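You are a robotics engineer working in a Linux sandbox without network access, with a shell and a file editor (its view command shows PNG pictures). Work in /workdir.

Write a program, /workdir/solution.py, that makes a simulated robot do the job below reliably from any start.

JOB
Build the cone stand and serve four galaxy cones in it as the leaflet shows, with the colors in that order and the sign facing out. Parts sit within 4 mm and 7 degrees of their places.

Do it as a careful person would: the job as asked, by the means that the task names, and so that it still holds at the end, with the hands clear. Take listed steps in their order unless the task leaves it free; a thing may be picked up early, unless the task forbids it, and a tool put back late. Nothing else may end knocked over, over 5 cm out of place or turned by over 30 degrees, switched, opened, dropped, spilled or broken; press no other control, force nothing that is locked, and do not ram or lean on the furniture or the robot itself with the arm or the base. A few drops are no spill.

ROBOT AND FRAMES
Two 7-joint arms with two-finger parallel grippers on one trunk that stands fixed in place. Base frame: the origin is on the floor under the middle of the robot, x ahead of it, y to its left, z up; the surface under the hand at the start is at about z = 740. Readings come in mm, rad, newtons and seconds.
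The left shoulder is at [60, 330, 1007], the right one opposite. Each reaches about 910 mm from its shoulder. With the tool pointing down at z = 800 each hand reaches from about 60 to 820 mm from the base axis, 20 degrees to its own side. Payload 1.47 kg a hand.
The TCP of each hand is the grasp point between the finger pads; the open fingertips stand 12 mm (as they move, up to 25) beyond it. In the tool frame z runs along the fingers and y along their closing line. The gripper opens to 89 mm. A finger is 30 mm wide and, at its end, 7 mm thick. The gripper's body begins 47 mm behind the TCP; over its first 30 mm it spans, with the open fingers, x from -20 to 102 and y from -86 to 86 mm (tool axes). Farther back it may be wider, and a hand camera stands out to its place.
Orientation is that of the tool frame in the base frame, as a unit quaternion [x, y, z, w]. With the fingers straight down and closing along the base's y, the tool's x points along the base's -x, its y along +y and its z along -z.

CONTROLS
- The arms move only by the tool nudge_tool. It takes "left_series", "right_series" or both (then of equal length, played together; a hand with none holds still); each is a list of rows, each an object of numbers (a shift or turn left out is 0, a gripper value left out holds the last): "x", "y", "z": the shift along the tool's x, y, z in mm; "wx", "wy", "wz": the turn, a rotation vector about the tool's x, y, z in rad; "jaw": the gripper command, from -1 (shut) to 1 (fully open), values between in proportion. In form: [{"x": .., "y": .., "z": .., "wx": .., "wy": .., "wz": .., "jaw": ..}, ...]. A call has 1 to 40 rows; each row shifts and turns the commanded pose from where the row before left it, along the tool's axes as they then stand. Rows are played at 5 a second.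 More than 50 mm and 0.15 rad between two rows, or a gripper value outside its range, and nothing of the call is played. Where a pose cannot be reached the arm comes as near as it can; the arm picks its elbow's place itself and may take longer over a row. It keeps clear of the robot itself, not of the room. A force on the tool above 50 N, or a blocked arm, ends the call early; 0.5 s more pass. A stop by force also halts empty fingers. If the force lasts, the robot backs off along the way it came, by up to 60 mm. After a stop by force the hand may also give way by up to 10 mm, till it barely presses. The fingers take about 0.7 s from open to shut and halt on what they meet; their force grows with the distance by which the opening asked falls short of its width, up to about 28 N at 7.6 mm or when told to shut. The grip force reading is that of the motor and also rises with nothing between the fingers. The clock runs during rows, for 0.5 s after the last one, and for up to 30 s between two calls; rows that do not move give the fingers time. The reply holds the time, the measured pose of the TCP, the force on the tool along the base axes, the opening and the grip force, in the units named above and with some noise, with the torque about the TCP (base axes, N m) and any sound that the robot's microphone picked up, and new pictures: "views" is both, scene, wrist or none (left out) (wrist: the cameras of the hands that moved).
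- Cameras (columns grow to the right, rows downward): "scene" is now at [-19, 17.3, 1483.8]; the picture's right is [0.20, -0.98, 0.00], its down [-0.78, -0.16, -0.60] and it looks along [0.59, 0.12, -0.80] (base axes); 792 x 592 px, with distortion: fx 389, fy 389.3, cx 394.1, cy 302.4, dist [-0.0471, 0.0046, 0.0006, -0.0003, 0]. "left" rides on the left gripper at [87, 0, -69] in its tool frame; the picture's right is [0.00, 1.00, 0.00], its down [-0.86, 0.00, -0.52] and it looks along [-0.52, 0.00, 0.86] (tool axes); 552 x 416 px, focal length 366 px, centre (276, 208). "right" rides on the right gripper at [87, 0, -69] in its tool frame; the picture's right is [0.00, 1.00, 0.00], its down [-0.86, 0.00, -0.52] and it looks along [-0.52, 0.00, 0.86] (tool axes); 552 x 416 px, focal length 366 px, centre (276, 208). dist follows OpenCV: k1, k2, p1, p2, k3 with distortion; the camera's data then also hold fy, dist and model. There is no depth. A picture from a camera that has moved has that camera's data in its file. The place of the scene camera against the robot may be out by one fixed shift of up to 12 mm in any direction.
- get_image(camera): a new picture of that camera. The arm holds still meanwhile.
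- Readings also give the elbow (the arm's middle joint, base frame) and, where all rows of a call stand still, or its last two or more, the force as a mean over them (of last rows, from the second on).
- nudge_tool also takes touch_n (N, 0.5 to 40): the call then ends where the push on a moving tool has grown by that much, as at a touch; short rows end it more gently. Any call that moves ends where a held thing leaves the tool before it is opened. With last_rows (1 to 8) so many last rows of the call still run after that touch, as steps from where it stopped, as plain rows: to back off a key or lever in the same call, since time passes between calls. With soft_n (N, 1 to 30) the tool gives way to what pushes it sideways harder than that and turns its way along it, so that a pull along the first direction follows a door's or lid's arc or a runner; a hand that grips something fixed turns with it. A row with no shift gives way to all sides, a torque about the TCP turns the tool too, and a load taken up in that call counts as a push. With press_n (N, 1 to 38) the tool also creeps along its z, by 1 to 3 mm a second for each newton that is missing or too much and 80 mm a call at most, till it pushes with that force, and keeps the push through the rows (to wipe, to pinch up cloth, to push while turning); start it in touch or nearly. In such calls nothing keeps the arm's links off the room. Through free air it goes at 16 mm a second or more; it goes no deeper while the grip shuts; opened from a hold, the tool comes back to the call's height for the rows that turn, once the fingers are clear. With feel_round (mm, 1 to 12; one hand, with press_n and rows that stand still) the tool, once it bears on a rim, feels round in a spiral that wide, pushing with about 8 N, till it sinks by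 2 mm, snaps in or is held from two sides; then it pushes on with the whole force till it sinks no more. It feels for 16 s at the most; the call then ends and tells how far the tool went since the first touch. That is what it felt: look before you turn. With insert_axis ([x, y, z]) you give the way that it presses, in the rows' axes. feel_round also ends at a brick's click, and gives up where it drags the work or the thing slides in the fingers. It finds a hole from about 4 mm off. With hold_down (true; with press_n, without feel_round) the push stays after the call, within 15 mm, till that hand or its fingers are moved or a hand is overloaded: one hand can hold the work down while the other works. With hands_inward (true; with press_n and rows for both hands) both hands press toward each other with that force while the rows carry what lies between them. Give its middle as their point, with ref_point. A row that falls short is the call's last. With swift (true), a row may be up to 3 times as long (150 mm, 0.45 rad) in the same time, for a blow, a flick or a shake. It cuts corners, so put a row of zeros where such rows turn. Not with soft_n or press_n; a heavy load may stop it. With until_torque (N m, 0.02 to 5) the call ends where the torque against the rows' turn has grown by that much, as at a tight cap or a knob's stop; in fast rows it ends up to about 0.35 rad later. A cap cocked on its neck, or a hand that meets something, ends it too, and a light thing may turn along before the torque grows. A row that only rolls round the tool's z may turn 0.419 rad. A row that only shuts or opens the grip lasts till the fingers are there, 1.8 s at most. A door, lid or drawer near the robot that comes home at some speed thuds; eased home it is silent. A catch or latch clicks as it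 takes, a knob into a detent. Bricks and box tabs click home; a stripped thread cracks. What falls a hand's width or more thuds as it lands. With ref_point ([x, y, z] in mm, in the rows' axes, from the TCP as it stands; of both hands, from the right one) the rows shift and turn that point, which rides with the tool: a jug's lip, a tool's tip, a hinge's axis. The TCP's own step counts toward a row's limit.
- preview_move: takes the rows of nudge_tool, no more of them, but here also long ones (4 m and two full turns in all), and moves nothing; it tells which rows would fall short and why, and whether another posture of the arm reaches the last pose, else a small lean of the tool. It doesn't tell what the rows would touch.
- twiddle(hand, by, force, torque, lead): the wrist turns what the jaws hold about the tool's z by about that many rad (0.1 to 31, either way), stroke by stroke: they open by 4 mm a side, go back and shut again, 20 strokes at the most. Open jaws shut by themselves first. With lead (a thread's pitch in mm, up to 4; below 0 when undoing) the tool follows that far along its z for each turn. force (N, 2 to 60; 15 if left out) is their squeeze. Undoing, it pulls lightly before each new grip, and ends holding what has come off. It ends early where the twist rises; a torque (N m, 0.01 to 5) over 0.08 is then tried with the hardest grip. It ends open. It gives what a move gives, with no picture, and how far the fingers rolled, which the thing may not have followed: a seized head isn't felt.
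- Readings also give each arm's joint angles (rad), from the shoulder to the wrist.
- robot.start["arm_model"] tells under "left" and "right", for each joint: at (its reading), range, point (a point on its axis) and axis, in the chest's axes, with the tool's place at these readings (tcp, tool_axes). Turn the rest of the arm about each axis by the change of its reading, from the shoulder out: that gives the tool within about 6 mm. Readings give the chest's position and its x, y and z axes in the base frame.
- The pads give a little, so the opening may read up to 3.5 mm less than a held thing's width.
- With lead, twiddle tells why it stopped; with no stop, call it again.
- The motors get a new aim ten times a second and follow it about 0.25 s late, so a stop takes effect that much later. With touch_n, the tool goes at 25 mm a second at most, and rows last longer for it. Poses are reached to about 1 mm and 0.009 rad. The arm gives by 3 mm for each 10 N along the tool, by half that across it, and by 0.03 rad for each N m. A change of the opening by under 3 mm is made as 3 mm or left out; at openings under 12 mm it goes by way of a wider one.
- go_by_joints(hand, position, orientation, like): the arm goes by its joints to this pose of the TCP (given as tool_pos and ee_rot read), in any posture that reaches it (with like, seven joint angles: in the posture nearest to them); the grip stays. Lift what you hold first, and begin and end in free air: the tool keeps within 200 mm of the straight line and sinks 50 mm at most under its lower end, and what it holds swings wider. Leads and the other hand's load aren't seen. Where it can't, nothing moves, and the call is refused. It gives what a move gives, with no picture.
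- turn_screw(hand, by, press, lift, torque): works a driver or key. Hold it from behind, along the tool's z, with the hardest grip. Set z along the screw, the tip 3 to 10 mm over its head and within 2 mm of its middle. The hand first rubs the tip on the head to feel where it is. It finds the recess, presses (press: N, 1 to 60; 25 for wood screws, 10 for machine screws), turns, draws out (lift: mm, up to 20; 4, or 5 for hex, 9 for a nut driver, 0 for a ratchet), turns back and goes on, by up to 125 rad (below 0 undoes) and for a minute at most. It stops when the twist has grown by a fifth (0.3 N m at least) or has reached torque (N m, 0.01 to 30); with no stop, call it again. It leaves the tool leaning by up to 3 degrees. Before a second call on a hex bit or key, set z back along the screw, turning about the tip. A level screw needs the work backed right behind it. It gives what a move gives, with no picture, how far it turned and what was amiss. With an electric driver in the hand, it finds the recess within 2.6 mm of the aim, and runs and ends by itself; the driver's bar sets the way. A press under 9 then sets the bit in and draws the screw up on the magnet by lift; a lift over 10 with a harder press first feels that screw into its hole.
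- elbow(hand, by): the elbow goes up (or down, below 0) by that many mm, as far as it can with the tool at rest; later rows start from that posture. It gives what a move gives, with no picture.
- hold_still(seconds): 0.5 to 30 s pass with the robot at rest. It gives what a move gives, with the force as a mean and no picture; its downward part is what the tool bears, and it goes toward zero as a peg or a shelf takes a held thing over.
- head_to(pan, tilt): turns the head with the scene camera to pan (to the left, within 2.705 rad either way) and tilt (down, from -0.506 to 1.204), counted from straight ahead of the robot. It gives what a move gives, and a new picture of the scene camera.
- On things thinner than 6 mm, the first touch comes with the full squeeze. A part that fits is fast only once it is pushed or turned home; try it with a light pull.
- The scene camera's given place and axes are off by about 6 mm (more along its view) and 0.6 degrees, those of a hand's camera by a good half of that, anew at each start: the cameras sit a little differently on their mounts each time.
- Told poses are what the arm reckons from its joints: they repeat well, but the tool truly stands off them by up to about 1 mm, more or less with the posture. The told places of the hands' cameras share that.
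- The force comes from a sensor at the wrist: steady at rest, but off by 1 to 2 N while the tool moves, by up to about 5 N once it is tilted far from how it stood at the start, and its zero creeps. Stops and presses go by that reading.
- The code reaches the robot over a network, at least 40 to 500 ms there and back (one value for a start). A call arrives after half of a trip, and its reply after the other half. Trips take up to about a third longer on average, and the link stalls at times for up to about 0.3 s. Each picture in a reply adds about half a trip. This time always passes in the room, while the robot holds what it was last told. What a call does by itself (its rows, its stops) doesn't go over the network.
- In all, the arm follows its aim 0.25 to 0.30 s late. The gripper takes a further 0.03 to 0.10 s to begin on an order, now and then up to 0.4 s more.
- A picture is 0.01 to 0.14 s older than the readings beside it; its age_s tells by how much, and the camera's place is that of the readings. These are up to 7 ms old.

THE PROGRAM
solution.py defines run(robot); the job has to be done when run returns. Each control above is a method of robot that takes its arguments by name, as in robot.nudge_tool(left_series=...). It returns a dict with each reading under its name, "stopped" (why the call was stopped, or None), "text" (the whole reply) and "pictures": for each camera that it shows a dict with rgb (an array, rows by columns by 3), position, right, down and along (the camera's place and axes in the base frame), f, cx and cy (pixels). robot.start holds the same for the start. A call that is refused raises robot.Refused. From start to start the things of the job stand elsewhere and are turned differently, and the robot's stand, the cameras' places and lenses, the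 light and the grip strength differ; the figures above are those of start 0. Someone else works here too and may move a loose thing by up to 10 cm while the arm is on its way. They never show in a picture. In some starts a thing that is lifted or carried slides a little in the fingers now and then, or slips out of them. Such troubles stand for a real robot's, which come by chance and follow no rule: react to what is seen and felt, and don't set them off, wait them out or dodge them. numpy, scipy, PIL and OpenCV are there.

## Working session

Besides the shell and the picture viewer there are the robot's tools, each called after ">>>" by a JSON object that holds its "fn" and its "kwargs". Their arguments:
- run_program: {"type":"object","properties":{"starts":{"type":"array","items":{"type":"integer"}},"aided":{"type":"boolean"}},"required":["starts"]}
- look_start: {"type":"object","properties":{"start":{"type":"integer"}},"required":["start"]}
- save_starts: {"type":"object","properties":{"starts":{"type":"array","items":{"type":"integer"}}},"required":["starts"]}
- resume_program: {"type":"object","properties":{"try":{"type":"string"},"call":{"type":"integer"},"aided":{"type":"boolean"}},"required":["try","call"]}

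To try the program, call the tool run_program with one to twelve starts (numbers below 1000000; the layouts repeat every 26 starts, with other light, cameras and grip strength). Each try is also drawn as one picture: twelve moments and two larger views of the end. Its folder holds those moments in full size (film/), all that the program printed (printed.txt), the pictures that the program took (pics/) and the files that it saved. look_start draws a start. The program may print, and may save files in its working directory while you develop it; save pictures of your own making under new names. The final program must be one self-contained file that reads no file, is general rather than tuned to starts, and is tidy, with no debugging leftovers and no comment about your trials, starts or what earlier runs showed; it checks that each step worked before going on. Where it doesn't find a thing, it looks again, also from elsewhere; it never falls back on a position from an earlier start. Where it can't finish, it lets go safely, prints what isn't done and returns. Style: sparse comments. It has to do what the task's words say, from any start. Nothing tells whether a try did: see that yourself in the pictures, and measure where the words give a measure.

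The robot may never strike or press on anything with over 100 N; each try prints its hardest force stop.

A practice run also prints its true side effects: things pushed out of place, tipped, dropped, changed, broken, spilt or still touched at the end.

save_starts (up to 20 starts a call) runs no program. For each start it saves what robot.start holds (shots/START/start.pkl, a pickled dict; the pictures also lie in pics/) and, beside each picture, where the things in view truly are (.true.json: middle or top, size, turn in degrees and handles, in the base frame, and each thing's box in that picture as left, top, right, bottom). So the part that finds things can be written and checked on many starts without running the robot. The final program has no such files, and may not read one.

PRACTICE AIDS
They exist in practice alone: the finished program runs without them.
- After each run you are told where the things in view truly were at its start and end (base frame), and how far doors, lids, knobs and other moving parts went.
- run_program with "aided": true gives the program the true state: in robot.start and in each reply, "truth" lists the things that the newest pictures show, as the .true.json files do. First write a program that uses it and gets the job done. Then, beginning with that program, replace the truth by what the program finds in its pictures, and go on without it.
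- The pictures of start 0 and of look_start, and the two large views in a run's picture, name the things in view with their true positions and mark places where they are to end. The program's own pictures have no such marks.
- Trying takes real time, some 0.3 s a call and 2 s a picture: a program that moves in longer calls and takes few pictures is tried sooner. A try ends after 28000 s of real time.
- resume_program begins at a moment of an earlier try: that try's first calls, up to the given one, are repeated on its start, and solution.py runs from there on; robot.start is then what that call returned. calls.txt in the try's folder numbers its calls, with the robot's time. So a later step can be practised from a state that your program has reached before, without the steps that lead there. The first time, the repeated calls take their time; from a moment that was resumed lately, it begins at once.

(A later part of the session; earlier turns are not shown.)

```bash
cd /workdir; ls dev dev/src runs; wc -l dev/src/*.py dev/h.py; cat runs/011_start7/notes.txt | head -100
```

```text
dev:
build.py
cal.pkl
data.py
h.py
lib.py
mont.py
ortho.py
sheet.py
src
t_ball.py
t_board.py
t_cal.py
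t_cue.py
t_over.py
t_over2.py
t_plan.py
t_prof.py
t_reach.py
t_search.py
t_show.py
t_survey.py
worlds.pkl
x1.py
xlib.py

dev/src:
a_geometry.py
b_models.py
c_vision.py
d_search.py
e_arm.py
f_grips.py
g_job.py

runs:
002_start1
004_start1
006_start17
007_start0
007_start2
007_start3
008_start1
008_start10
008_start11
008_start12
008_start13
008_start14
008_start4
008_start5
008_start6
008_start7
008_start8
008_start9
009_start15
009_start16
009_start17
009_start18
009_start19
009_start20
009_start21
009_start22
009_start23
009_start24
009_start25
010_start17
011_start7
  131 dev/src/a_geometry.py
  161 dev/src/b_models.py
  241 dev/src/c_vision.py
  114 dev/src/d_search.py
  209 dev/src/e_arm.py
  108 dev/src/f_grips.py
  267 dev/src/g_job.py
   50 dev/h.py
 1281 total
   leaflet@[767.1, 105.6, 744.9]^[0.02, 0.005]
   base@[444.2, 74.6, 751.2]^[-0.002, 0.0]
   rail@[650.0, 371.4, 766.4]^[-0.001, 0.001]
   cone board@[649.8, 420.4, 742.2]^[0.003, 0.0]
   topping board@[650.3, -199.5, 742.8]^[-0.002, -0.008]
   sign@[796.7, -214.5, 774.1]^[-0.025, -0.003]
   wafer@[615.4, -247.2, 785.6]^[-0.01, -0.008]
   wafer@[651.5, -247.2, 785.7]^[-0.01, -0.005]
   wafer@[687.2, -247.5, 785.7]^[-0.003, 0.004]
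   wafer@[723.4, -247.3, 785.9]^[-0.009, -0.003]
   black ball@[890.6, -272.9, 766.7]^[0.002, -0.014]
   pink ball@[677.2, 96.4, 765.2]^[-0.031, -0.011]
   purple ball@[540.2, -186.9, 774.8]^[-0.013, -0.003]
   blue ball@[723.6, -313.5, 765.9]^[-0.015, -0.004]
   cone@[614.1, 267.4, 757.1]^[-0.959, 0.221]
   cone@[527.1, 524.0, 755.6]^[-0.976, 0.112]
   cone@[487.0, 271.5, 756.5]^[-0.002, -0.987]
   cone@[452.5, 462.7, 763.2]^[-0.898, 0.434]
   pillar@[739.9, -154.5, 793.9]^[-0.002, -0.001]
   pillar@[627.0, -177.5, 794.4]^[-0.0, 0.003]
[74 p21 142s] plan sign@[796.7, -214.5, 774.1]^[-0.025, -0.003] 0 4.76 right 8
[82 p22 178s] renew sign [797.0, -214.3, 773.8] d[0.3, 0.2, -0.3] 1.3deg sh1.00 n212 err[-0.0, 0.7, 1.8] tilt0.3/0
Traceback (most recent call last):
  File "solution.py", line 1283, in run
    try: _J.run()
         ~~~~~~^^
  File "solution.py", line 1225, in run
    self.take(part, arm, grip, spin)
    ~~~~~~~~~^^^^^^^^^^^^^^^^^^^^^^^
  File "solution.py", line 1147, in take
    raise Trouble(f"the {part} can't be lifted that way")
<run_path>.Trouble: the sign can't be lifted that way
cpu 25
```

```bash
cd /workdir/dev; cat src/a_geometry.py src/b_models.py
```

```text
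"""Builds the cone stand and serves four galaxy cones in it. Lengths are in mm."""
import itertools

import cv2
import numpy as np
from scipy.optimize import least_squares, linear_sum_assignment
from scipy.spatial.transform import Rotation

TABLE = 740.0
UP = np.array([0.0, 0.0, 1.0])
HANDS = ("left", "right")


# ---------------------------------------------------------------- geometry

def unit(v):
    v = np.asarray(v, float)
    return v / np.maximum(np.linalg.norm(v, axis=-1, keepdims=True), 1e-12)


def pose(R=np.eye(3), p=(0, 0, 0)):
    R, p = np.asarray(R, float), np.asarray(p, float)
    T = np.zeros(np.broadcast_shapes(R.shape[:-2], p.shape[:-1]) + (4, 4))
    T[..., :3, :3], T[..., :3, 3], T[..., 3, 3] = R, p, 1
    return T


def shift(x=0, y=0, z=0):
    return pose(p=np.stack(np.broadcast_arrays(x, y, z), -1))


def turn(axis, degrees):
    v = np.radians(np.asarray(degrees, float))[..., None] * np.eye(3)["xyz".index(axis)]
    return pose(Rotation.from_rotvec(v.reshape(-1, 3)).as_matrix().reshape(v.shape + (3,)))


def twist(d):
    return pose(Rotation.from_rotvec(d[3:6]).as_matrix(), d[:3])


def untwist(T):
    return np.r_[T[:3, 3], Rotation.from_matrix(T[:3, :3]).as_rotvec()]


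def inverse(T):
    R = np.swapaxes(T[..., :3, :3], -1, -2)
    return pose(R, -(R @ T[..., :3, 3:])[..., 0])


def carry(T, points):
    return np.asarray(points) @ np.swapaxes(T[..., :3, :3], -1, -2) + T[..., None, :3, 3]


def moved(T, by):
    return pose(p=by) @ T


def frame(z, x, p=(0, 0, 0)):
    z, x = unit(z), np.asarray(x, float)
    x = unit(x - z * (x @ z) + 1e-6 * np.cross(z, [0.3, 0.5, 0.8]))
    return pose(np.c_[x, np.cross(z, x), z], p)


def heading(v):
    return np.degrees(np.arctan2(v[..., 1], v[..., 0]))


def angle(u, v):
    return np.degrees(np.arccos(np.clip((unit(u) * unit(v)).sum(-1), -1, 1)))


def distance(A, B):
    return np.linalg.norm(A[..., :3, 3] - B[..., :3, 3], axis=-1)


def grid(*axes):
    return np.stack(np.meshgrid(*axes, indexing="ij"), -1).reshape(-1, len(axes)).astype(float)


def ring(radius, z=0.0, count=24, x=0.0, y=0.0):
    a = np.arange(count) * 2 * np.pi / count
    return np.c_[x + radius * np.cos(a), y + radius * np.sin(a), np.full(count, z)]


def spaced(low, high, step):
    return np.linspace(low, high, max(2, int(np.ceil((high - low) / step)) + 1))


def scattered(points, count):
    """Some of the points, as far from each other as may be."""
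    chosen, gaps = [], np.linalg.norm(points - points.mean(0), axis=1)
    for _ in range(count):
        chosen.append(points[gaps.argmax()])
        gaps = np.minimum(gaps if len(chosen) > 1 else np.inf, np.linalg.norm(points - chosen[-1], axis=1))
    return np.array(chosen)


class Box:
    def __init__(self, x, y, z, corner=0.0):
        self.low, self.high = np.array([x, y, z], float).T
        self.corners = np.unique(np.vstack([
            ring(corner, h, 16, a, b) for a in (x[0] + corner, x[1] - corner)
            for b in (y[0] + corner, y[1] - corner) for h in z]), axis=0)

    def gap(self, points):
        d = np.maximum(self.low - points, points - self.high)
        return np.linalg.norm(np.maximum(d, 0), axis=-1) + np.minimum(d.max(-1), 0)

    def skin(self, step):
        points = grid(*[spaced(a, b, step) for a, b in zip(self.low, self.high)])
        return points[self.gap(points) > -1e-6]


class Lathe:
    """A convex body of revolution about z, given as (height, radius) pairs."""

    def __init__(self, *profile):
        self.h, self.r = np.array(sorted(profile), float).T
        self.low = np.array([-self.r.max(), -self.r.max(), self.h[0]])
        self.high = np.array([self.r.max(), self.r.max(), self.h[-1]])
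        self.corners = np.vstack([ring(r, h, 48) for h, r in profile])

    def gap(self, points):
        r, h = np.hypot(points[..., 0], points[..., 1]), points[..., 2]
        slope = np.diff(self.r) / np.diff(self.h)
        side = ((r[..., None] - self.r[:-1] - slope * (h[..., None] - self.h[:-1])) / np.hypot(1, slope)).max(-1)
        return np.maximum(side, np.maximum(self.h[0] - h, h - self.h[-1]))

    def skin(self, step):
        rings = [(np.interp(h, self.h, self.r), h) for h in spaced(self.h[0], self.h[-1], step)]
        return np.vstack([ring(r, h, max(6, int(6.3 * r / step))) for r, h in rings])
# ---------------------------------------------------------------- what the things look like

class Model:
    """solids: convex pieces, of which the first few are shown as an outline; rims: (loop, normal, cue) of inner
    edges; probes: for a flat thing, points on it and points beside it."""

    def __init__(self, cue, solids, rims=(), shown=None, probes=None):
        self.cue, self.solids, self.rims, self.shown = cue, solids, rims, solids[:shown]
        self.skin = np.vstack([s.skin(5.0) for s in solids])
        self.radius = np.linalg.norm(self.skin, axis=1).max()
        self.shell = scattered(self.skin, 160)
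        self.bounds = grid(*zip(self.skin.min(0), self.skin.max(0)))
        if probes is None:
            self.hull = scattered(np.vstack([s.corners for s in self.shown]), 32)
            probes = scattered(np.vstack([s.skin(3.0) for s in self.shown]), 40) * [0.6, 0.6, 0.8], None
        self.core, self.beside = probes


def loop(x, y, z):
    return np.array([[x[0], y[0], z], [x[1], y[0], z], [x[1], y[1], z], [x[0], y[1], z]], float)


def plate(x, y, z, holes=()):
    """Probes of a plate with wide holes at these x."""
    def patch(margin):
        return grid(spaced(x[0] - margin, x[1] + margin, 24), spaced(y[0] - margin, y[1] + margin, 24), [z])

    inside, outside = patch(-4), patch(9)
    outside = outside[Box(x, y, (z - 1, z + 1)).gap(outside) > 0]
    for hole in holes:
        inside = inside[np.hypot(inside[:, 0] - hole, inside[:, 1]) > 22.5]
        outside = np.vstack([outside, ring(9, z, 4, hole)])
    return inside, outside


PILLAR_X, CONE_X, ROW_Y, SLOT_Y = (-148, 148), (-102, -34, 34, 102), 14, -42
RACK_X, WAFER_X, BLOCK_X = (-111, -37, 37, 111), (-35, 1, 37, 73), (-135.5, -83.5)
COLOURS = {"blue": (-0.41, -0.86), "pink": (0.44, -0.58), "black": (-0.15, -0.46), "purple": (0.22, -0.90)}
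LEAN = np.radians(28.0)
PAGE = frame([-np.cos(LEAN), 0, np.sin(LEAN)], [0, -1, 0], [0, 0, 2])

MODELS = {
    "base": Model("wood", [Box((-170, 170), (-58, 58), (-9, 9), 10)],
                  [(ring(5.5, 9, 24, x, ROW_Y), UP, "dark") for x in PILLAR_X + CONE_X]
                  + [(loop((-45.75, 45.75), (SLOT_Y - 3.5, SLOT_Y + 3.5), 9), UP, "dark")],
                  probes=plate((-170, 170), (-58, 58), 9)),
    "rail": Model("wood", [Box((-165, 165), (-27, 27), (-4, 4), 10)],
                  [(ring(5.6, 4, 24, x), UP, "any") for x in PILLAR_X]
                  + [(ring(20.5, 4, 48, x), UP, "any") for x in CONE_X],
                  probes=plate((-165, 165), (-27, 27), 4, CONE_X)),
    "sign": Model("sign", [Box((-45, 45), (-3, 3), (-26, 26))], [(loop((-45, 45), (-3, 3), 26), UP, "paper")]),
    "pillar": Model("wood", [Lathe((-33, 11), (-21, 11), (-16, 9)), Lathe((-16, 9), (16, 9)),
                             Lathe((16, 9), (21, 11), (33, 11)),
                             Lathe((-42, 3.8), (-40, 5), (-33, 5)), Lathe((33, 5), (40, 5), (42, 3.8))], shown=3),
    "cone": Model("cone", [Lathe((-57.5, 2), (52, 25.2), (57.5, 25.5))], [(ring(25.5, 57.5, 48), UP, "any")]),
    "ball": Model("ball", [Lathe((-22.5, 16), (-13.5, 25.8), (-11, 26.5), (-3, 25.3), (3, 24.3), (10, 21.7), (16, 17.5),
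                                 (20, 12.5), (22.5, 7.5))], [(ring(7.2, 22.5, 32), UP, "dark")]),
    "wafer": Model("any", [Lathe((-37.5, 5.5), (37.5, 5.5))], [(ring(5.5, 37.5, 24), UP, "cap")]),
    "cone board": Model("any", [Box((-155, 155), (22, 78), (62, 68), 8), Box((-165, 165), (-90, 91), (0, 6), 8),
                                Box((-155, 155), (22, 78), (6, 12)),
                                *[Box((x - 4, x + 4), (24, 76), (6, 62)) for x in (-150, 150)],
                                *[Box((x - 5, x + 5), (-86, -17), (6, 20)) for x in (-68, 68)],
                                *[Box((x - 5, x + 5), y, (20, 26)) for x in (-68, 68) for y in ((-86, -80), (-23, -17))]],
                        [(ring(16, 68, 40, x, 50), UP, "any") for x in RACK_X], shown=1),
    "topping board": Model("metal", [Box((-160, 119.5), (4, 76), (6, 9), 10), Box((-166, 166), (-82, 83), (0, 6), 8),
                                     Box((-156, -63), (-64, -32), (6, 18)), Box((-51, 89), (-64, -32), (6, 30)),
                                     Box((134, 158), (-68, 38), (6, 18))],
                           [(ring(5.6, 18, 24, x, -48), UP, "dark") for x in BLOCK_X], shown=1,
                           probes=plate((-160, 119.5), (4, 76), 9)),
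    "leaflet": Model("paper", [Box((0, 202), (-212, 212), (0, 3))]
                     + [Box((h * np.tan(LEAN), 202), (-212, 212), (h, h + 19)) for h in range(0, 250, 19)],
                     [(carry(PAGE, loop((-212, 212), (0, 297), 0)), PAGE[:3, 2], "paper")], shown=0,
                     probes=(carry(PAGE, grid(spaced(-207, 207, 23), [5, 12, 85], [0])),
                             np.vstack([grid([-12, -5], spaced(-200, 200, 40), [0]),
                                        carry(PAGE, grid([-226, -218, 218, 226], [5, 20, 35, 50], [0]))]))),
}


class Thing:
    def __init__(self, kind, T, colour=None):
        self.kind, self.T, self.colour, self.model = kind, T, colour, MODELS[kind]

    def __str__(self):
        return f"{self.colour} {self.kind}" if self.colour else self.kind

    @property
    def p(self):
        return self.T[:3, 3]

    @property
    def axis(self):
        return self.T[:3, 2]

    def at(self, T):
        return Thing(self.kind, T, self.colour)

    def gap(self, points):
        local = (points - self.p) @ self.T[:3, :3]
        return np.min([s.gap(local) for s in self.model.solids], 0)


def clearance(points, things, limit=20.0):
    """Distance of each point from the table and the things, up to a limit."""
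    flat = points.reshape(-1, 3)
    gaps = np.minimum(flat[:, 2] - TABLE, limit)
    low, high = flat.min(0), flat.max(0)
    for thing in things:
        extent = carry(thing.T, thing.model.bounds)
        a, b = extent.min(0) - limit, extent.max(0) + limit
        if (a < high).all() and (b > low).all():
            near = np.flatnonzero(flat[:, 2] < b[2])
            near = near[((flat[near] > a) & (flat[near] < b)).all(1)]
            if len(near):
                gaps[near] = np.minimum(gaps[near], thing.gap(flat[near]))
    return gaps.reshape(points.shape[:-1])


# ---------------------------------------------------------------- the gripper

OPEN = 88.9
CAMERA = frame([-0.517, 0, 0.856], [0, 1, 0], [87, 0, -70])
HAND_BODY = [Box((-22, 22), (-54, 54), (-75, -47)), Box((-30, 30), (-54, 54), (-110, -75)),
             Box((-38, 38), (-54, 54), (-175, -110)), Box((-57, -30), (-22, 22), (-130, -76)),
             Box((72, 112), (-15, 15), (-112, -62)), Box((38, 75), (-7, 7), (-135, -95))]


def fingertip(gap):
    """How far the fingertips stand beyond the TCP at this opening."""
    return np.sqrt(55.0 ** 2 - (gap / 2 - 9) ** 2) - 30.0


def finger_boxes(gap):
    tip, g = fingertip(gap), gap / 2
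    boxes = [((-15.5, 15.5), (g, g + 7), (tip - 18, tip)), ((-15.5, 15.5), (g, g + 10), (tip - 37, tip - 18)),
             ((-15.5, 15.5), (g, g + 18), (tip - 46, tip - 37)), ((-12, 12), (g + 2, g + 26), (tip - 54, tip - 46)),
             ((-12, 12), (g + 2, g + 35), (tip - 64, tip - 54)), ((-7, 7), (g + 10, g + 43), (-90, tip - 64))]
    return [Box(x, sorted(side * np.array(y)), z) for x, y, z in boxes for side in (1, -1)]


def outer_skin(boxes, step):
    points = np.vstack([box.skin(step) for box in boxes])
    points = points[np.min([box.gap(points) for box in boxes], 0) > -1e-6]
    return points[np.unique((points / (0.45 * step)).round(), axis=0, return_index=True)[1]]


BODY_SKIN = outer_skin(HAND_BODY, 19.0)
FINGER_SKIN = np.vstack([outer_skin(finger_boxes(0)[0:4:2], 9.5), outer_skin(finger_boxes(0)[4::2], 16.0)])
FINGER_SKIN[:, 2] -= fingertip(0)
SKIN_MARGIN = np.r_[np.tile(np.where(FINGER_SKIN[:, 2] < -38, 2.0, 0.0), 2), np.full(len(BODY_SKIN), 5.0)]


def hand_skin(gap):
    """Points on the gripper in the tool frame, for one opening or many."""
    gap = np.asarray(gap, float)[..., None]
    finger = FINGER_SKIN + np.stack([0 * gap, gap / 2, fingertip(gap)], -1)
    body = np.broadcast_to(BODY_SKIN, gap.shape[:-1] + BODY_SKIN.shape)
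    return np.concatenate([finger, finger * [1, -1, 1], body], -2)


def hand_room(T, gap, things, limit=15.0):
    return (clearance(carry(T, hand_skin(gap)), things, limit + 5) - SKIN_MARGIN).min(-1)
```

```bash
cd /workdir/dev; cat src/c_vision.py src/d_search.py
```

```text
# ---------------------------------------------------------------- pictures

class View:
    """A picture with its camera. mount is the camera's true place in the frame of its told place."""

    def __init__(self, picture, mount, gap=None):
        self.told = frame(picture["along"], picture["right"], picture["position"])
        self.tool, self.gap = self.told @ inverse(CAMERA), gap
        self.f = np.array([picture["f"], picture.get("fy", picture["f"])])
        self.centre = np.array([picture["cx"], picture["cy"]]) - 0.5
        rgb = np.ascontiguousarray(picture["rgb"], np.uint8)
        if picture.get("dist") is not None:
            K = np.array([[self.f[0], 0, self.centre[0]], [0, self.f[1], self.centre[1]], [0, 0, 1]])
            rgb = cv2.undistort(rgb, K, np.array(picture["dist"], float))
        self.rgb = cv2.GaussianBlur(rgb.astype(np.float32), (0, 0), 0.6)
        self.size = np.array(rgb.shape[1::-1])
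        log = np.log(cv2.GaussianBlur(self.rgb, (0, 0), 0.8) + 4)
        tints = np.dstack([log[..., 0] - log[..., 1], log[..., 1] - log[..., 2], log[..., 1]])
        self.tints = tints - self.table_tint(tints)
        self.maps = {}
        self.remount(mount)

    @staticmethod
    def table_tint(tints):
        samples, usual = tints[::4, ::4].reshape(-1, 3), np.array([0.23, 0.44, 4.97])
        mode = usual
        for _ in range(8):
            w = np.exp(-0.5 * (((samples - mode) / [0.05, 0.07, 0.3]) ** 2).sum(1))
            mode = (w @ samples + 100 * usual) / (w.sum() + 100)
        return mode.astype(np.float32)

    def remount(self, mount):
        """Sets the camera's place, and the mask of where the fingers don't cover the picture."""
        self.T = self.told @ mount
        mask = np.zeros(self.size[::-1], np.uint8)
        if self.gap is not None:
            for box in finger_boxes(self.gap)[:8]:
                corners = self.project(carry(self.tool, box.corners))
                cv2.fillConvexPoly(mask, cv2.convexHull(corners.astype(np.int32)), 1)
            rough = np.allclose(mount, np.eye(4))
            mask = cv2.dilate(mask, cv2.getStructuringElement(cv2.MORPH_ELLIPSE, (41, 41) if rough else (11, 11)))
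        mask[:3], mask[-3:], mask[:, :3], mask[:, -3:] = 1, 1, 1, 1
        self.free = (1 - mask).astype(np.float32)

    def without(self, things):
        """The mask of what is in view, less the things."""
        mask = np.zeros(self.size[::-1], np.uint8)
        for thing in things:
            for solid in thing.model.shown or thing.model.solids:
                corners = np.clip(self.project(carry(thing.T, solid.corners)), -2e4, 2e4)
                cv2.fillConvexPoly(mask, cv2.convexHull(corners.astype(np.int32)), 1)
        return self.free * (1 - cv2.dilate(mask, np.ones((5, 5), np.uint8)))

    def project(self, points):
        local = (points - self.T[:3, 3]) @ self.T[:3, :3]
        return local[..., :2] / np.maximum(local[..., 2:], 5.0) * self.f + self.centre

    def project_poses(self, T, points):
        """The points of a thing at each of many poses, as complex pixel places."""
        local = (inverse(self.T) @ T)[:, :3].reshape(-1, 4) @ np.c_[points, np.ones(len(points))].T
        x, y, z = local.astype(np.float32).reshape(len(T), 3, -1).transpose(1, 0, 2)
        scale, f, centre = 1 / np.maximum(z, 5), self.f.tolist(), self.centre.tolist()
        return x * scale * f[0] + centre[0] + 1j * (y * scale * f[1] + centre[1])

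    def ray(self, uv):
        d = (np.asarray(uv, float) - self.centre) / self.f
        return unit(np.concatenate([d, np.ones(d.shape[:-1] + (1,))], -1) @ self.T[:3, :3].T)

    def on_level(self, uv, z):
        d, eye = self.ray(uv), self.T[:3, 3]
        return eye + d * ((z - eye[2]) / np.minimum(d[..., 2:], -1e-3))

    def pick(self, image, uv):
        u, v = np.moveaxis(np.clip(np.rint(uv), 0, self.size - 1).astype(int), -1, 0)
        return image[v, u]

    def cue(self, name):
        """A map that is above 0 on the named material, and about 1 where that is plain."""
        if name not in self.maps:
            a, b, light = np.moveaxis(self.tints, -1, 0)
            red = a - 0.35 * b
            terms = {
                "cone": lambda: [(b + 0.5 * a - 0.34) / 0.12, (0.15 - red - 0.1 * np.minimum(light, 0)) / 0.06],
                "wood": lambda: [(red - 0.07 * np.maximum(light, -0.8) - 0.085) / 0.05, (b + 0.32) / 0.1,
                                 (0.38 - b) / 0.08, (0.36 - red) / 0.06],
                "ball": lambda: [np.maximum(np.minimum(-b - 0.26, -light - 0.35), np.minimum(-b - 0.3, red - 0.12))
                                 / 0.12],
                "metal": lambda: [(-b - 0.13) / 0.08, (0.06 - red) / 0.05, (light + 0.75) / 0.2],
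                "paper": lambda: [(-b - 0.08) / 0.08, (0.04 - red) / 0.05, (light + 0.25) / 0.2],
                "sign": lambda: [np.maximum(self.cue("paper"), self.cue("ball"))],
                "cap": lambda: [(red - 0.12) / 0.06, (b + 0.25) / 0.1],
                "dark": lambda: [-light / 0.4],
            }[name]()
            self.maps[name] = np.min(terms, 0).astype(np.float32)
        return self.maps[name]

    def hidden(self, points, things):
        """Which points lie behind one of the things."""
        rays = unit(self.T[:3, 3] - points)
        steps = np.r_[2:30:3.0, 30:90:5.0, 90:300:14.0]
        steps = steps[steps < np.linalg.norm(self.T[:3, 3] - points, axis=1).min() - 20]
        if not len(steps):
            return np.zeros(len(points), bool)
        return (clearance(points[:, None] + rays[:, None] * steps[:, None], things, 2.0) < 0).any(1)

    def edges(self, uv, normals, cue, reach):
        """Offset along each normal to the likeliest edge, and that edge's strength."""
        s = np.arange(-reach - 4, reach + 4.1, 0.5)
        at = (uv[:, None] + normals[:, None] * s[:, None]).astype(np.float32)
        rgb = cv2.remap(self.rgb, at, None, cv2.INTER_LINEAR, borderMode=cv2.BORDER_REPLICATE)
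        free = cv2.remap(self.free, at, None, cv2.INTER_NEAREST)
        slope = np.linalg.norm(rgb[:, 2:] - rgb[:, :-2], axis=2)
        k = np.arange(7, len(s) - 7)
        peak = (slope[:, k - 1] >= slope[:, k - 2]) & (slope[:, k - 1] > slope[:, k])
        strength = np.tanh(slope[:, k - 1] / (0.12 * rgb[:, k].mean(2) + 4))
        if cue != "any":
            c = cv2.remap(self.cue(cue), at, None, cv2.INTER_LINEAR, borderMode=cv2.BORDER_REPLICATE)
            c = c if cue == "dark" else np.clip(c, -1.5, 1.5)
            step = (c[:, k - 3] + c[:, k - 6] - c[:, k + 3] - c[:, k + 6]) / 2
            strength = np.sqrt(strength) * np.clip(step / (0.8 if cue == "dark" else 1.4), 0, 1)
        strength = strength * peak * free[:, k]
        best = (strength * np.exp(-0.5 * (s[k] / (0.8 * reach)) ** 2)).argmax(1)
        rows = np.arange(len(uv))
        before, here, after = (slope[rows, k[best] - 1 + i] for i in (-1, 0, 1))
        fine = 0.25 * (before - after) / np.minimum(before - 2 * here + after, -1e-6)
        return s[k[best]] + np.clip(fine, -0.25, 0.25), strength[rows, best]


def trace(points, view, step=3.0):
    """Evenly spaced points along the convex outline of some points, with outward normals in the picture."""
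    uv = view.project(points)
    order = cv2.convexHull(uv.astype(np.float32), returnPoints=False)[:, 0]
    order = np.r_[order, order[0]]
    sides = np.diff(uv[order], axis=0)
    ends = np.r_[0, np.cumsum(np.linalg.norm(sides, axis=1))]
    normals = unit(sides[:, ::-1] * [1, -1])
    at = np.arange(step / 2, ends[-1], max(step, ends[-1] / 400))
    i = np.clip(np.searchsorted(ends, at) - 1, 0, len(sides) - 1)
    depth = np.maximum((points[order] - view.T[:3, 3]) @ view.T[:3, 2], 5.0)
    t = (at - ends[i]) / np.maximum(ends[i + 1] - ends[i], 1e-9)
    t = (t * depth[i] / (t * depth[i] + (1 - t) * depth[i + 1]))[:, None]
    return points[order[i]] * (1 - t) + points[order[i + 1]] * t, normals[i], uv[order]


def outline(thing, view, others=()):
    """The thing's edges that this view should show, as (points, normals, cue) groups."""
    model, groups = thing.model, []
    if not view.pick(view.free, view.project(carry(thing.T, model.core))).any():
        return []
    pieces = [trace(carry(thing.T, s.corners), view) for s in model.shown]
    for i, (points, normals, _) in enumerate(pieces):
        uv, keep = view.project(points) + normals, np.ones(len(points), bool)
        for j, (_, _, hull) in enumerate(pieces):
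            if i != j:
                outward = np.diff(hull, axis=0)[:, ::-1] * [1, -1]
                keep &= ((uv[:, None] - hull[:-1]) * outward).sum(2).max(1) > 0
        groups.append((points[keep], normals[keep], model.cue))
    for rim, normal, cue in model.rims:
        rim = carry(thing.T, rim)
        if angle(thing.T[:3, :3] @ normal, view.T[:3, 3] - rim.mean(0)) < 78:
            groups.append((*trace(rim, view, 2.0 if cue == "dark" else 3.0)[:2], cue))
    visible = []
    for points, normals, cue in groups:
        keep = view.pick(view.free, view.project(points)) > 0
        if keep.any():
            keep[keep] = ~view.hidden(points[keep], others)
        if keep.any():
            visible.append((points[keep], normals[keep], cue))
    return visible


def match(thing, view, others, reach):
    """Edge points of the model, their normals, the offsets to the edges seen, and the strengths of those."""
    groups = outline(thing, view, others)
    if not groups:
        return None
    found = [(points, normals, *view.edges(view.project(points), normals, cue, reach))
             for points, normals, cue in groups]
    return [np.concatenate(column) for column in zip(*found)]


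NUDGES = np.array([twist(d) for d in np.eye(6) * 1e-4])


def fit(thing, views, spread, others=(), reaches=(10, 6, 4, 3, 2)):
    """Moves the thing onto the edges seen. spread: how far it may move along and about its own axes (mm, degrees).
    Returns the fitted thing, the share of its edges that were found, and how many were."""
    start, current = thing.T, thing.at(thing.T)
    prior = 1 / np.r_[spread[:3], np.radians(spread[3:]), 0.4] ** 2
    share = count = 0
    for reach in reaches:
        rows, offsets, strengths, weights = [], [], [], []
        for view in views:
            found = match(current, view, others, reach)
            if found is None:
                continue
            points, normals, offset, strength = found
            local = carry(inverse(current.T), points)
            nudged = view.project(carry(current.T @ NUDGES, local)) - view.project(points)
            rows.append(np.c_[(nudged * normals).sum(2).T * 1e4, np.ones(len(points))])
            offsets.append(offset)
            strengths.append(strength)
            weights.append(np.full(len(points), min(0.3, 40 / len(points))))
        if not rows:
            return current, 0.0, 0
        J, offset, strength, weight = map(np.concatenate, (rows, offsets, strengths, weights))
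        drift, step = np.r_[untwist(inverse(start) @ current.T), 0], np.zeros(7)
        for scale in np.linspace(reach, max(0.6, reach / 5), 5):
            w = weight * strength / (1 + ((offset - J @ step) / scale) ** 2) ** 2 / max(0.7, reach / 3) ** 2
            step = np.linalg.solve(J.T @ (J * w[:, None]) + np.diag(prior), J.T @ (w * offset) - prior * drift)
        current = current.at(current.T @ twist(step))
        good = (np.abs(offset - J @ step) < 1.3) & (strength > 0.25)
        share, count = good.mean(), good.sum()
    return current, share, count


def calibrate(base, views):
    """The camera's mount and the base's pose that explain the base's edges in all of one hand's views."""
    sights = []
    for view in views:
        seen, share, count = fit(base, [view], (8, 8, 8, 1.5, 1.5, 2), reaches=(14, 10, 6, 4, 3, 2))
        if share > 0.6 and count > 250:
            points, normals, offset, strength = match(seen, view, (), 2)
            good = strength > 0.25
            target = ((view.project(points) * normals).sum(1) + offset)[good]
            sights.append((view, carry(inverse(seen.T), points[good]), normals[good], target))
    if len(sights) < 3:
        return None
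    spread = np.r_[5, 5, 1, 1e-3, 1e-3, 0.05, 4, 4, 4, [0.01] * 3, 0.5, ([0.4] * 3 + [6e-4] * 3) * len(sights)]

    def errors(x):
        d, out = x * spread, [x]
        for i, (view, local, normals, target) in enumerate(sights):
            camera = view.told @ twist(d[13 + 6 * i:19 + 6 * i]) @ twist(d[6:12])
            points = carry(inverse(camera) @ base.T @ twist(d[:6]), local)
            miss = ((points[:, :2] / points[:, 2:] * view.f + view.centre) * normals).sum(1) + d[12] - target
            out.append(miss / np.sqrt(1 + np.abs(miss) / 0.5) / 0.6)
        return np.concatenate(out)

    d = least_squares(errors, np.zeros(len(spread))).x * spread
    return twist(d[6:12]), base.T @ twist(d[:6])


# ---------------------------------------------------------------- searching pictures

def resting(kind):
    """The ways in which a thing can rest, as poses over the origin."""
    def spun(T, step, span=360):
        return turn("z", np.arange(0, span, step)) @ T

    level = shift(z=TABLE)
    return level @ np.concatenate({
        "base": lambda: [spun(shift(z=9), 5, 180)],
        "rail": lambda: [spun(shift(z=22), 4, 180)],
        "topping board": lambda: [spun(shift(20, -40), 5, 180)],
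        "leaflet": lambda: [turn("z", np.arange(-30, 31, 3)) @ shift(-6)],
        "cone": lambda: [spun(shift(z=14) @ turn("y", 78.3), 15)],
        "pillar": lambda: [shift(z=np.array([42, 51])), spun(shift(z=12) @ turn("y", 90), 15, 180)],
        "ball": lambda: [shift(z=np.array([23, 31]))],
        "wafer": lambda: [spun(shift(z=7) @ turn("y", 90), 10, 180)],
        "sign": lambda: [spun(shift(z=5) @ turn("x", -90), 10, 180)],
    }[kind]())


def surround(model, T, view):
    """Pixel places just outside the outline at each pose, with their weights."""
    if model.beside is not None:
        return view.project_poses(T, model.beside), 1 / len(model.beside)
    hull, ways = view.project_poses(T, model.hull), np.exp(2j * np.pi * np.arange(12) / 12).astype(np.complex64)
    outermost = np.stack([(hull * way.conj()).real.argmax(1) for way in ways], 1)
    corners = np.take_along_axis(hull, outermost, 1) + ways * (5 * view.f[0] / distance(T, view.T) + 1)[:, None]
    sides = np.roll(corners, -1, 1) - corners
    lengths = np.tile(np.abs(sides), 3)
    return np.concatenate([corners + sides * t for t in (0.15, 0.5, 0.85)], 1), lengths / lengths.sum(1)[:, None]


def likeness(model, T, views, masks):
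    """For each pose, how far the views show the thing's material inside its outline and none just outside."""
    sums = np.zeros((2, len(T), 2))
    for view, mask in zip(views, masks):
        votes = np.dstack([mask * np.clip(2 * view.cue(model.cue), -1, 1), mask])
        shown = np.flatnonzero(np.abs(view.project(T[:, :3, 3]) - view.centre).max(1) < 300 + model.radius)
        for part in np.split(shown, range(2000, len(shown), 2000)) if len(shown) else ():
            inside = view.project_poses(T[part], model.core), 1 / len(model.core)
            for i, (at, weight) in enumerate([inside, surround(model, T[part], view)]):
                seen = cv2.remap(votes, at.real.astype(np.float32), at.imag.astype(np.float32), cv2.INTER_NEAREST)
                sums[i, part] += np.stack([(seen[..., k] * weight).sum(1) for k in (0, 1)], 1)
    return [0.6, -0.4] @ (sums[..., 0] / (sums[..., 1] + 0.2))


def search(kind, views, ignored, count, area=((200, 1000), (-560, 720))):
    """The likeliest poses of a kind of thing on the table, best first."""
    ways, model = resting(kind), MODELS[kind]
    masks = [view.without(ignored) for view in views]
    step = 5 if model.radius < 70 else 10
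    spots = grid(np.arange(*area[0], step), np.arange(*area[1], step), [0])
    poses = []
    for level in np.unique(ways[:, 2, 3].round()):
        uvs = [view.project(spots + [0, 0, level]) for view in views]
        seen = [view.pick(mask, uv) for view, mask, uv in zip(views, masks, uvs)]
        votes = sum(w * (view.pick(view.cue(model.cue), uv) > 0) for view, w, uv in zip(views, seen, uvs))
        seeds = spots[votes > 0.3 * sum(seen)]
        poses.append((pose(p=seeds)[:, None] @ ways[ways[:, 2, 3].round() == level]).reshape(-1, 4, 4))
    poses = np.concatenate(poses)
    scores = likeness(model, poses, views, masks)
    found = []
    while len(found) < count and len(poses) and scores.max() > 0.2:
        best = Thing(kind, poses[scores.argmax()])
        found.append(best)
        keep = best.gap(poses[:, :3, 3]) > (8 if model.radius < 70 else 20)
        poses, scores = poses[keep], scores[keep]
    return found


def spread_of(thing, slack=6.0):
    """How far a fit may move a resting thing along and about its own axes."""
    upward = np.abs(thing.T[2, :3])
    if thing.model.beside is not None or thing.kind == "cone board":
        return np.r_[slack, slack, 1.5, 0.3, 0.3, slack / 2]
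    lean = {"ball": 14, "cone": 5, "wafer": 4, "sign": 3}.get(thing.kind, 2)
    spins = np.where(upward > 0.7, 2 * slack if thing.kind != "sign" else slack / 2, lean)
    return np.r_[np.where(upward > 0.7, min(slack, 4), slack), spins[:2], spins[2] if thing.kind == "sign" else 1e-3]


def settle(guesses, views, others, slack=6.0):
    """Fits each guess and returns the one whose edges are found best, with the share and count of those."""
    return max((fit(guess, views, spread_of(guess, slack), others) for guess in guesses), key=lambda found: found[1])


def colour_of(ball, views):
    tints = np.vstack([view.pick(view.tints, uv)[view.pick(view.free, uv) > 0]
                       for view in views for uv in [view.project(carry(ball.T, ball.model.core))]])
    return np.median(tints, 0)[:2]


def name_colours(tints, names):
    """Gives each tint one of the names, none twice."""
    rows, columns = linear_sum_assignment([[np.linalg.norm(t - COLOURS[n]) for n in names] for t in tints])
    return {row: names[column] for row, column in zip(rows, columns)}


def find(kind, count, views, ignored, others, guesses=(), **where):
    """Up to count things of a kind that both colours and edges bear out."""
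    masks, rated = [view.without(ignored) for view in views], []
    for guess in [*guesses, *search(kind, views, ignored, 2 * count + 5, **where)]:
        thing, share, edges = settle([guess], views, others)
        score = likeness(thing.model, thing.T[None], views, masks)[0] + share
        if edges > 20 and score > 0.9:
            rated.append((score, thing))
    found = []
    for score, thing in sorted(rated, key=lambda pair: -pair[0]):
        if len(found) < count and all(other.gap(carry(thing.T, thing.model.core)).min() > -3 for other in found):
            found.append(thing)
            thing.score = score
    return found
```

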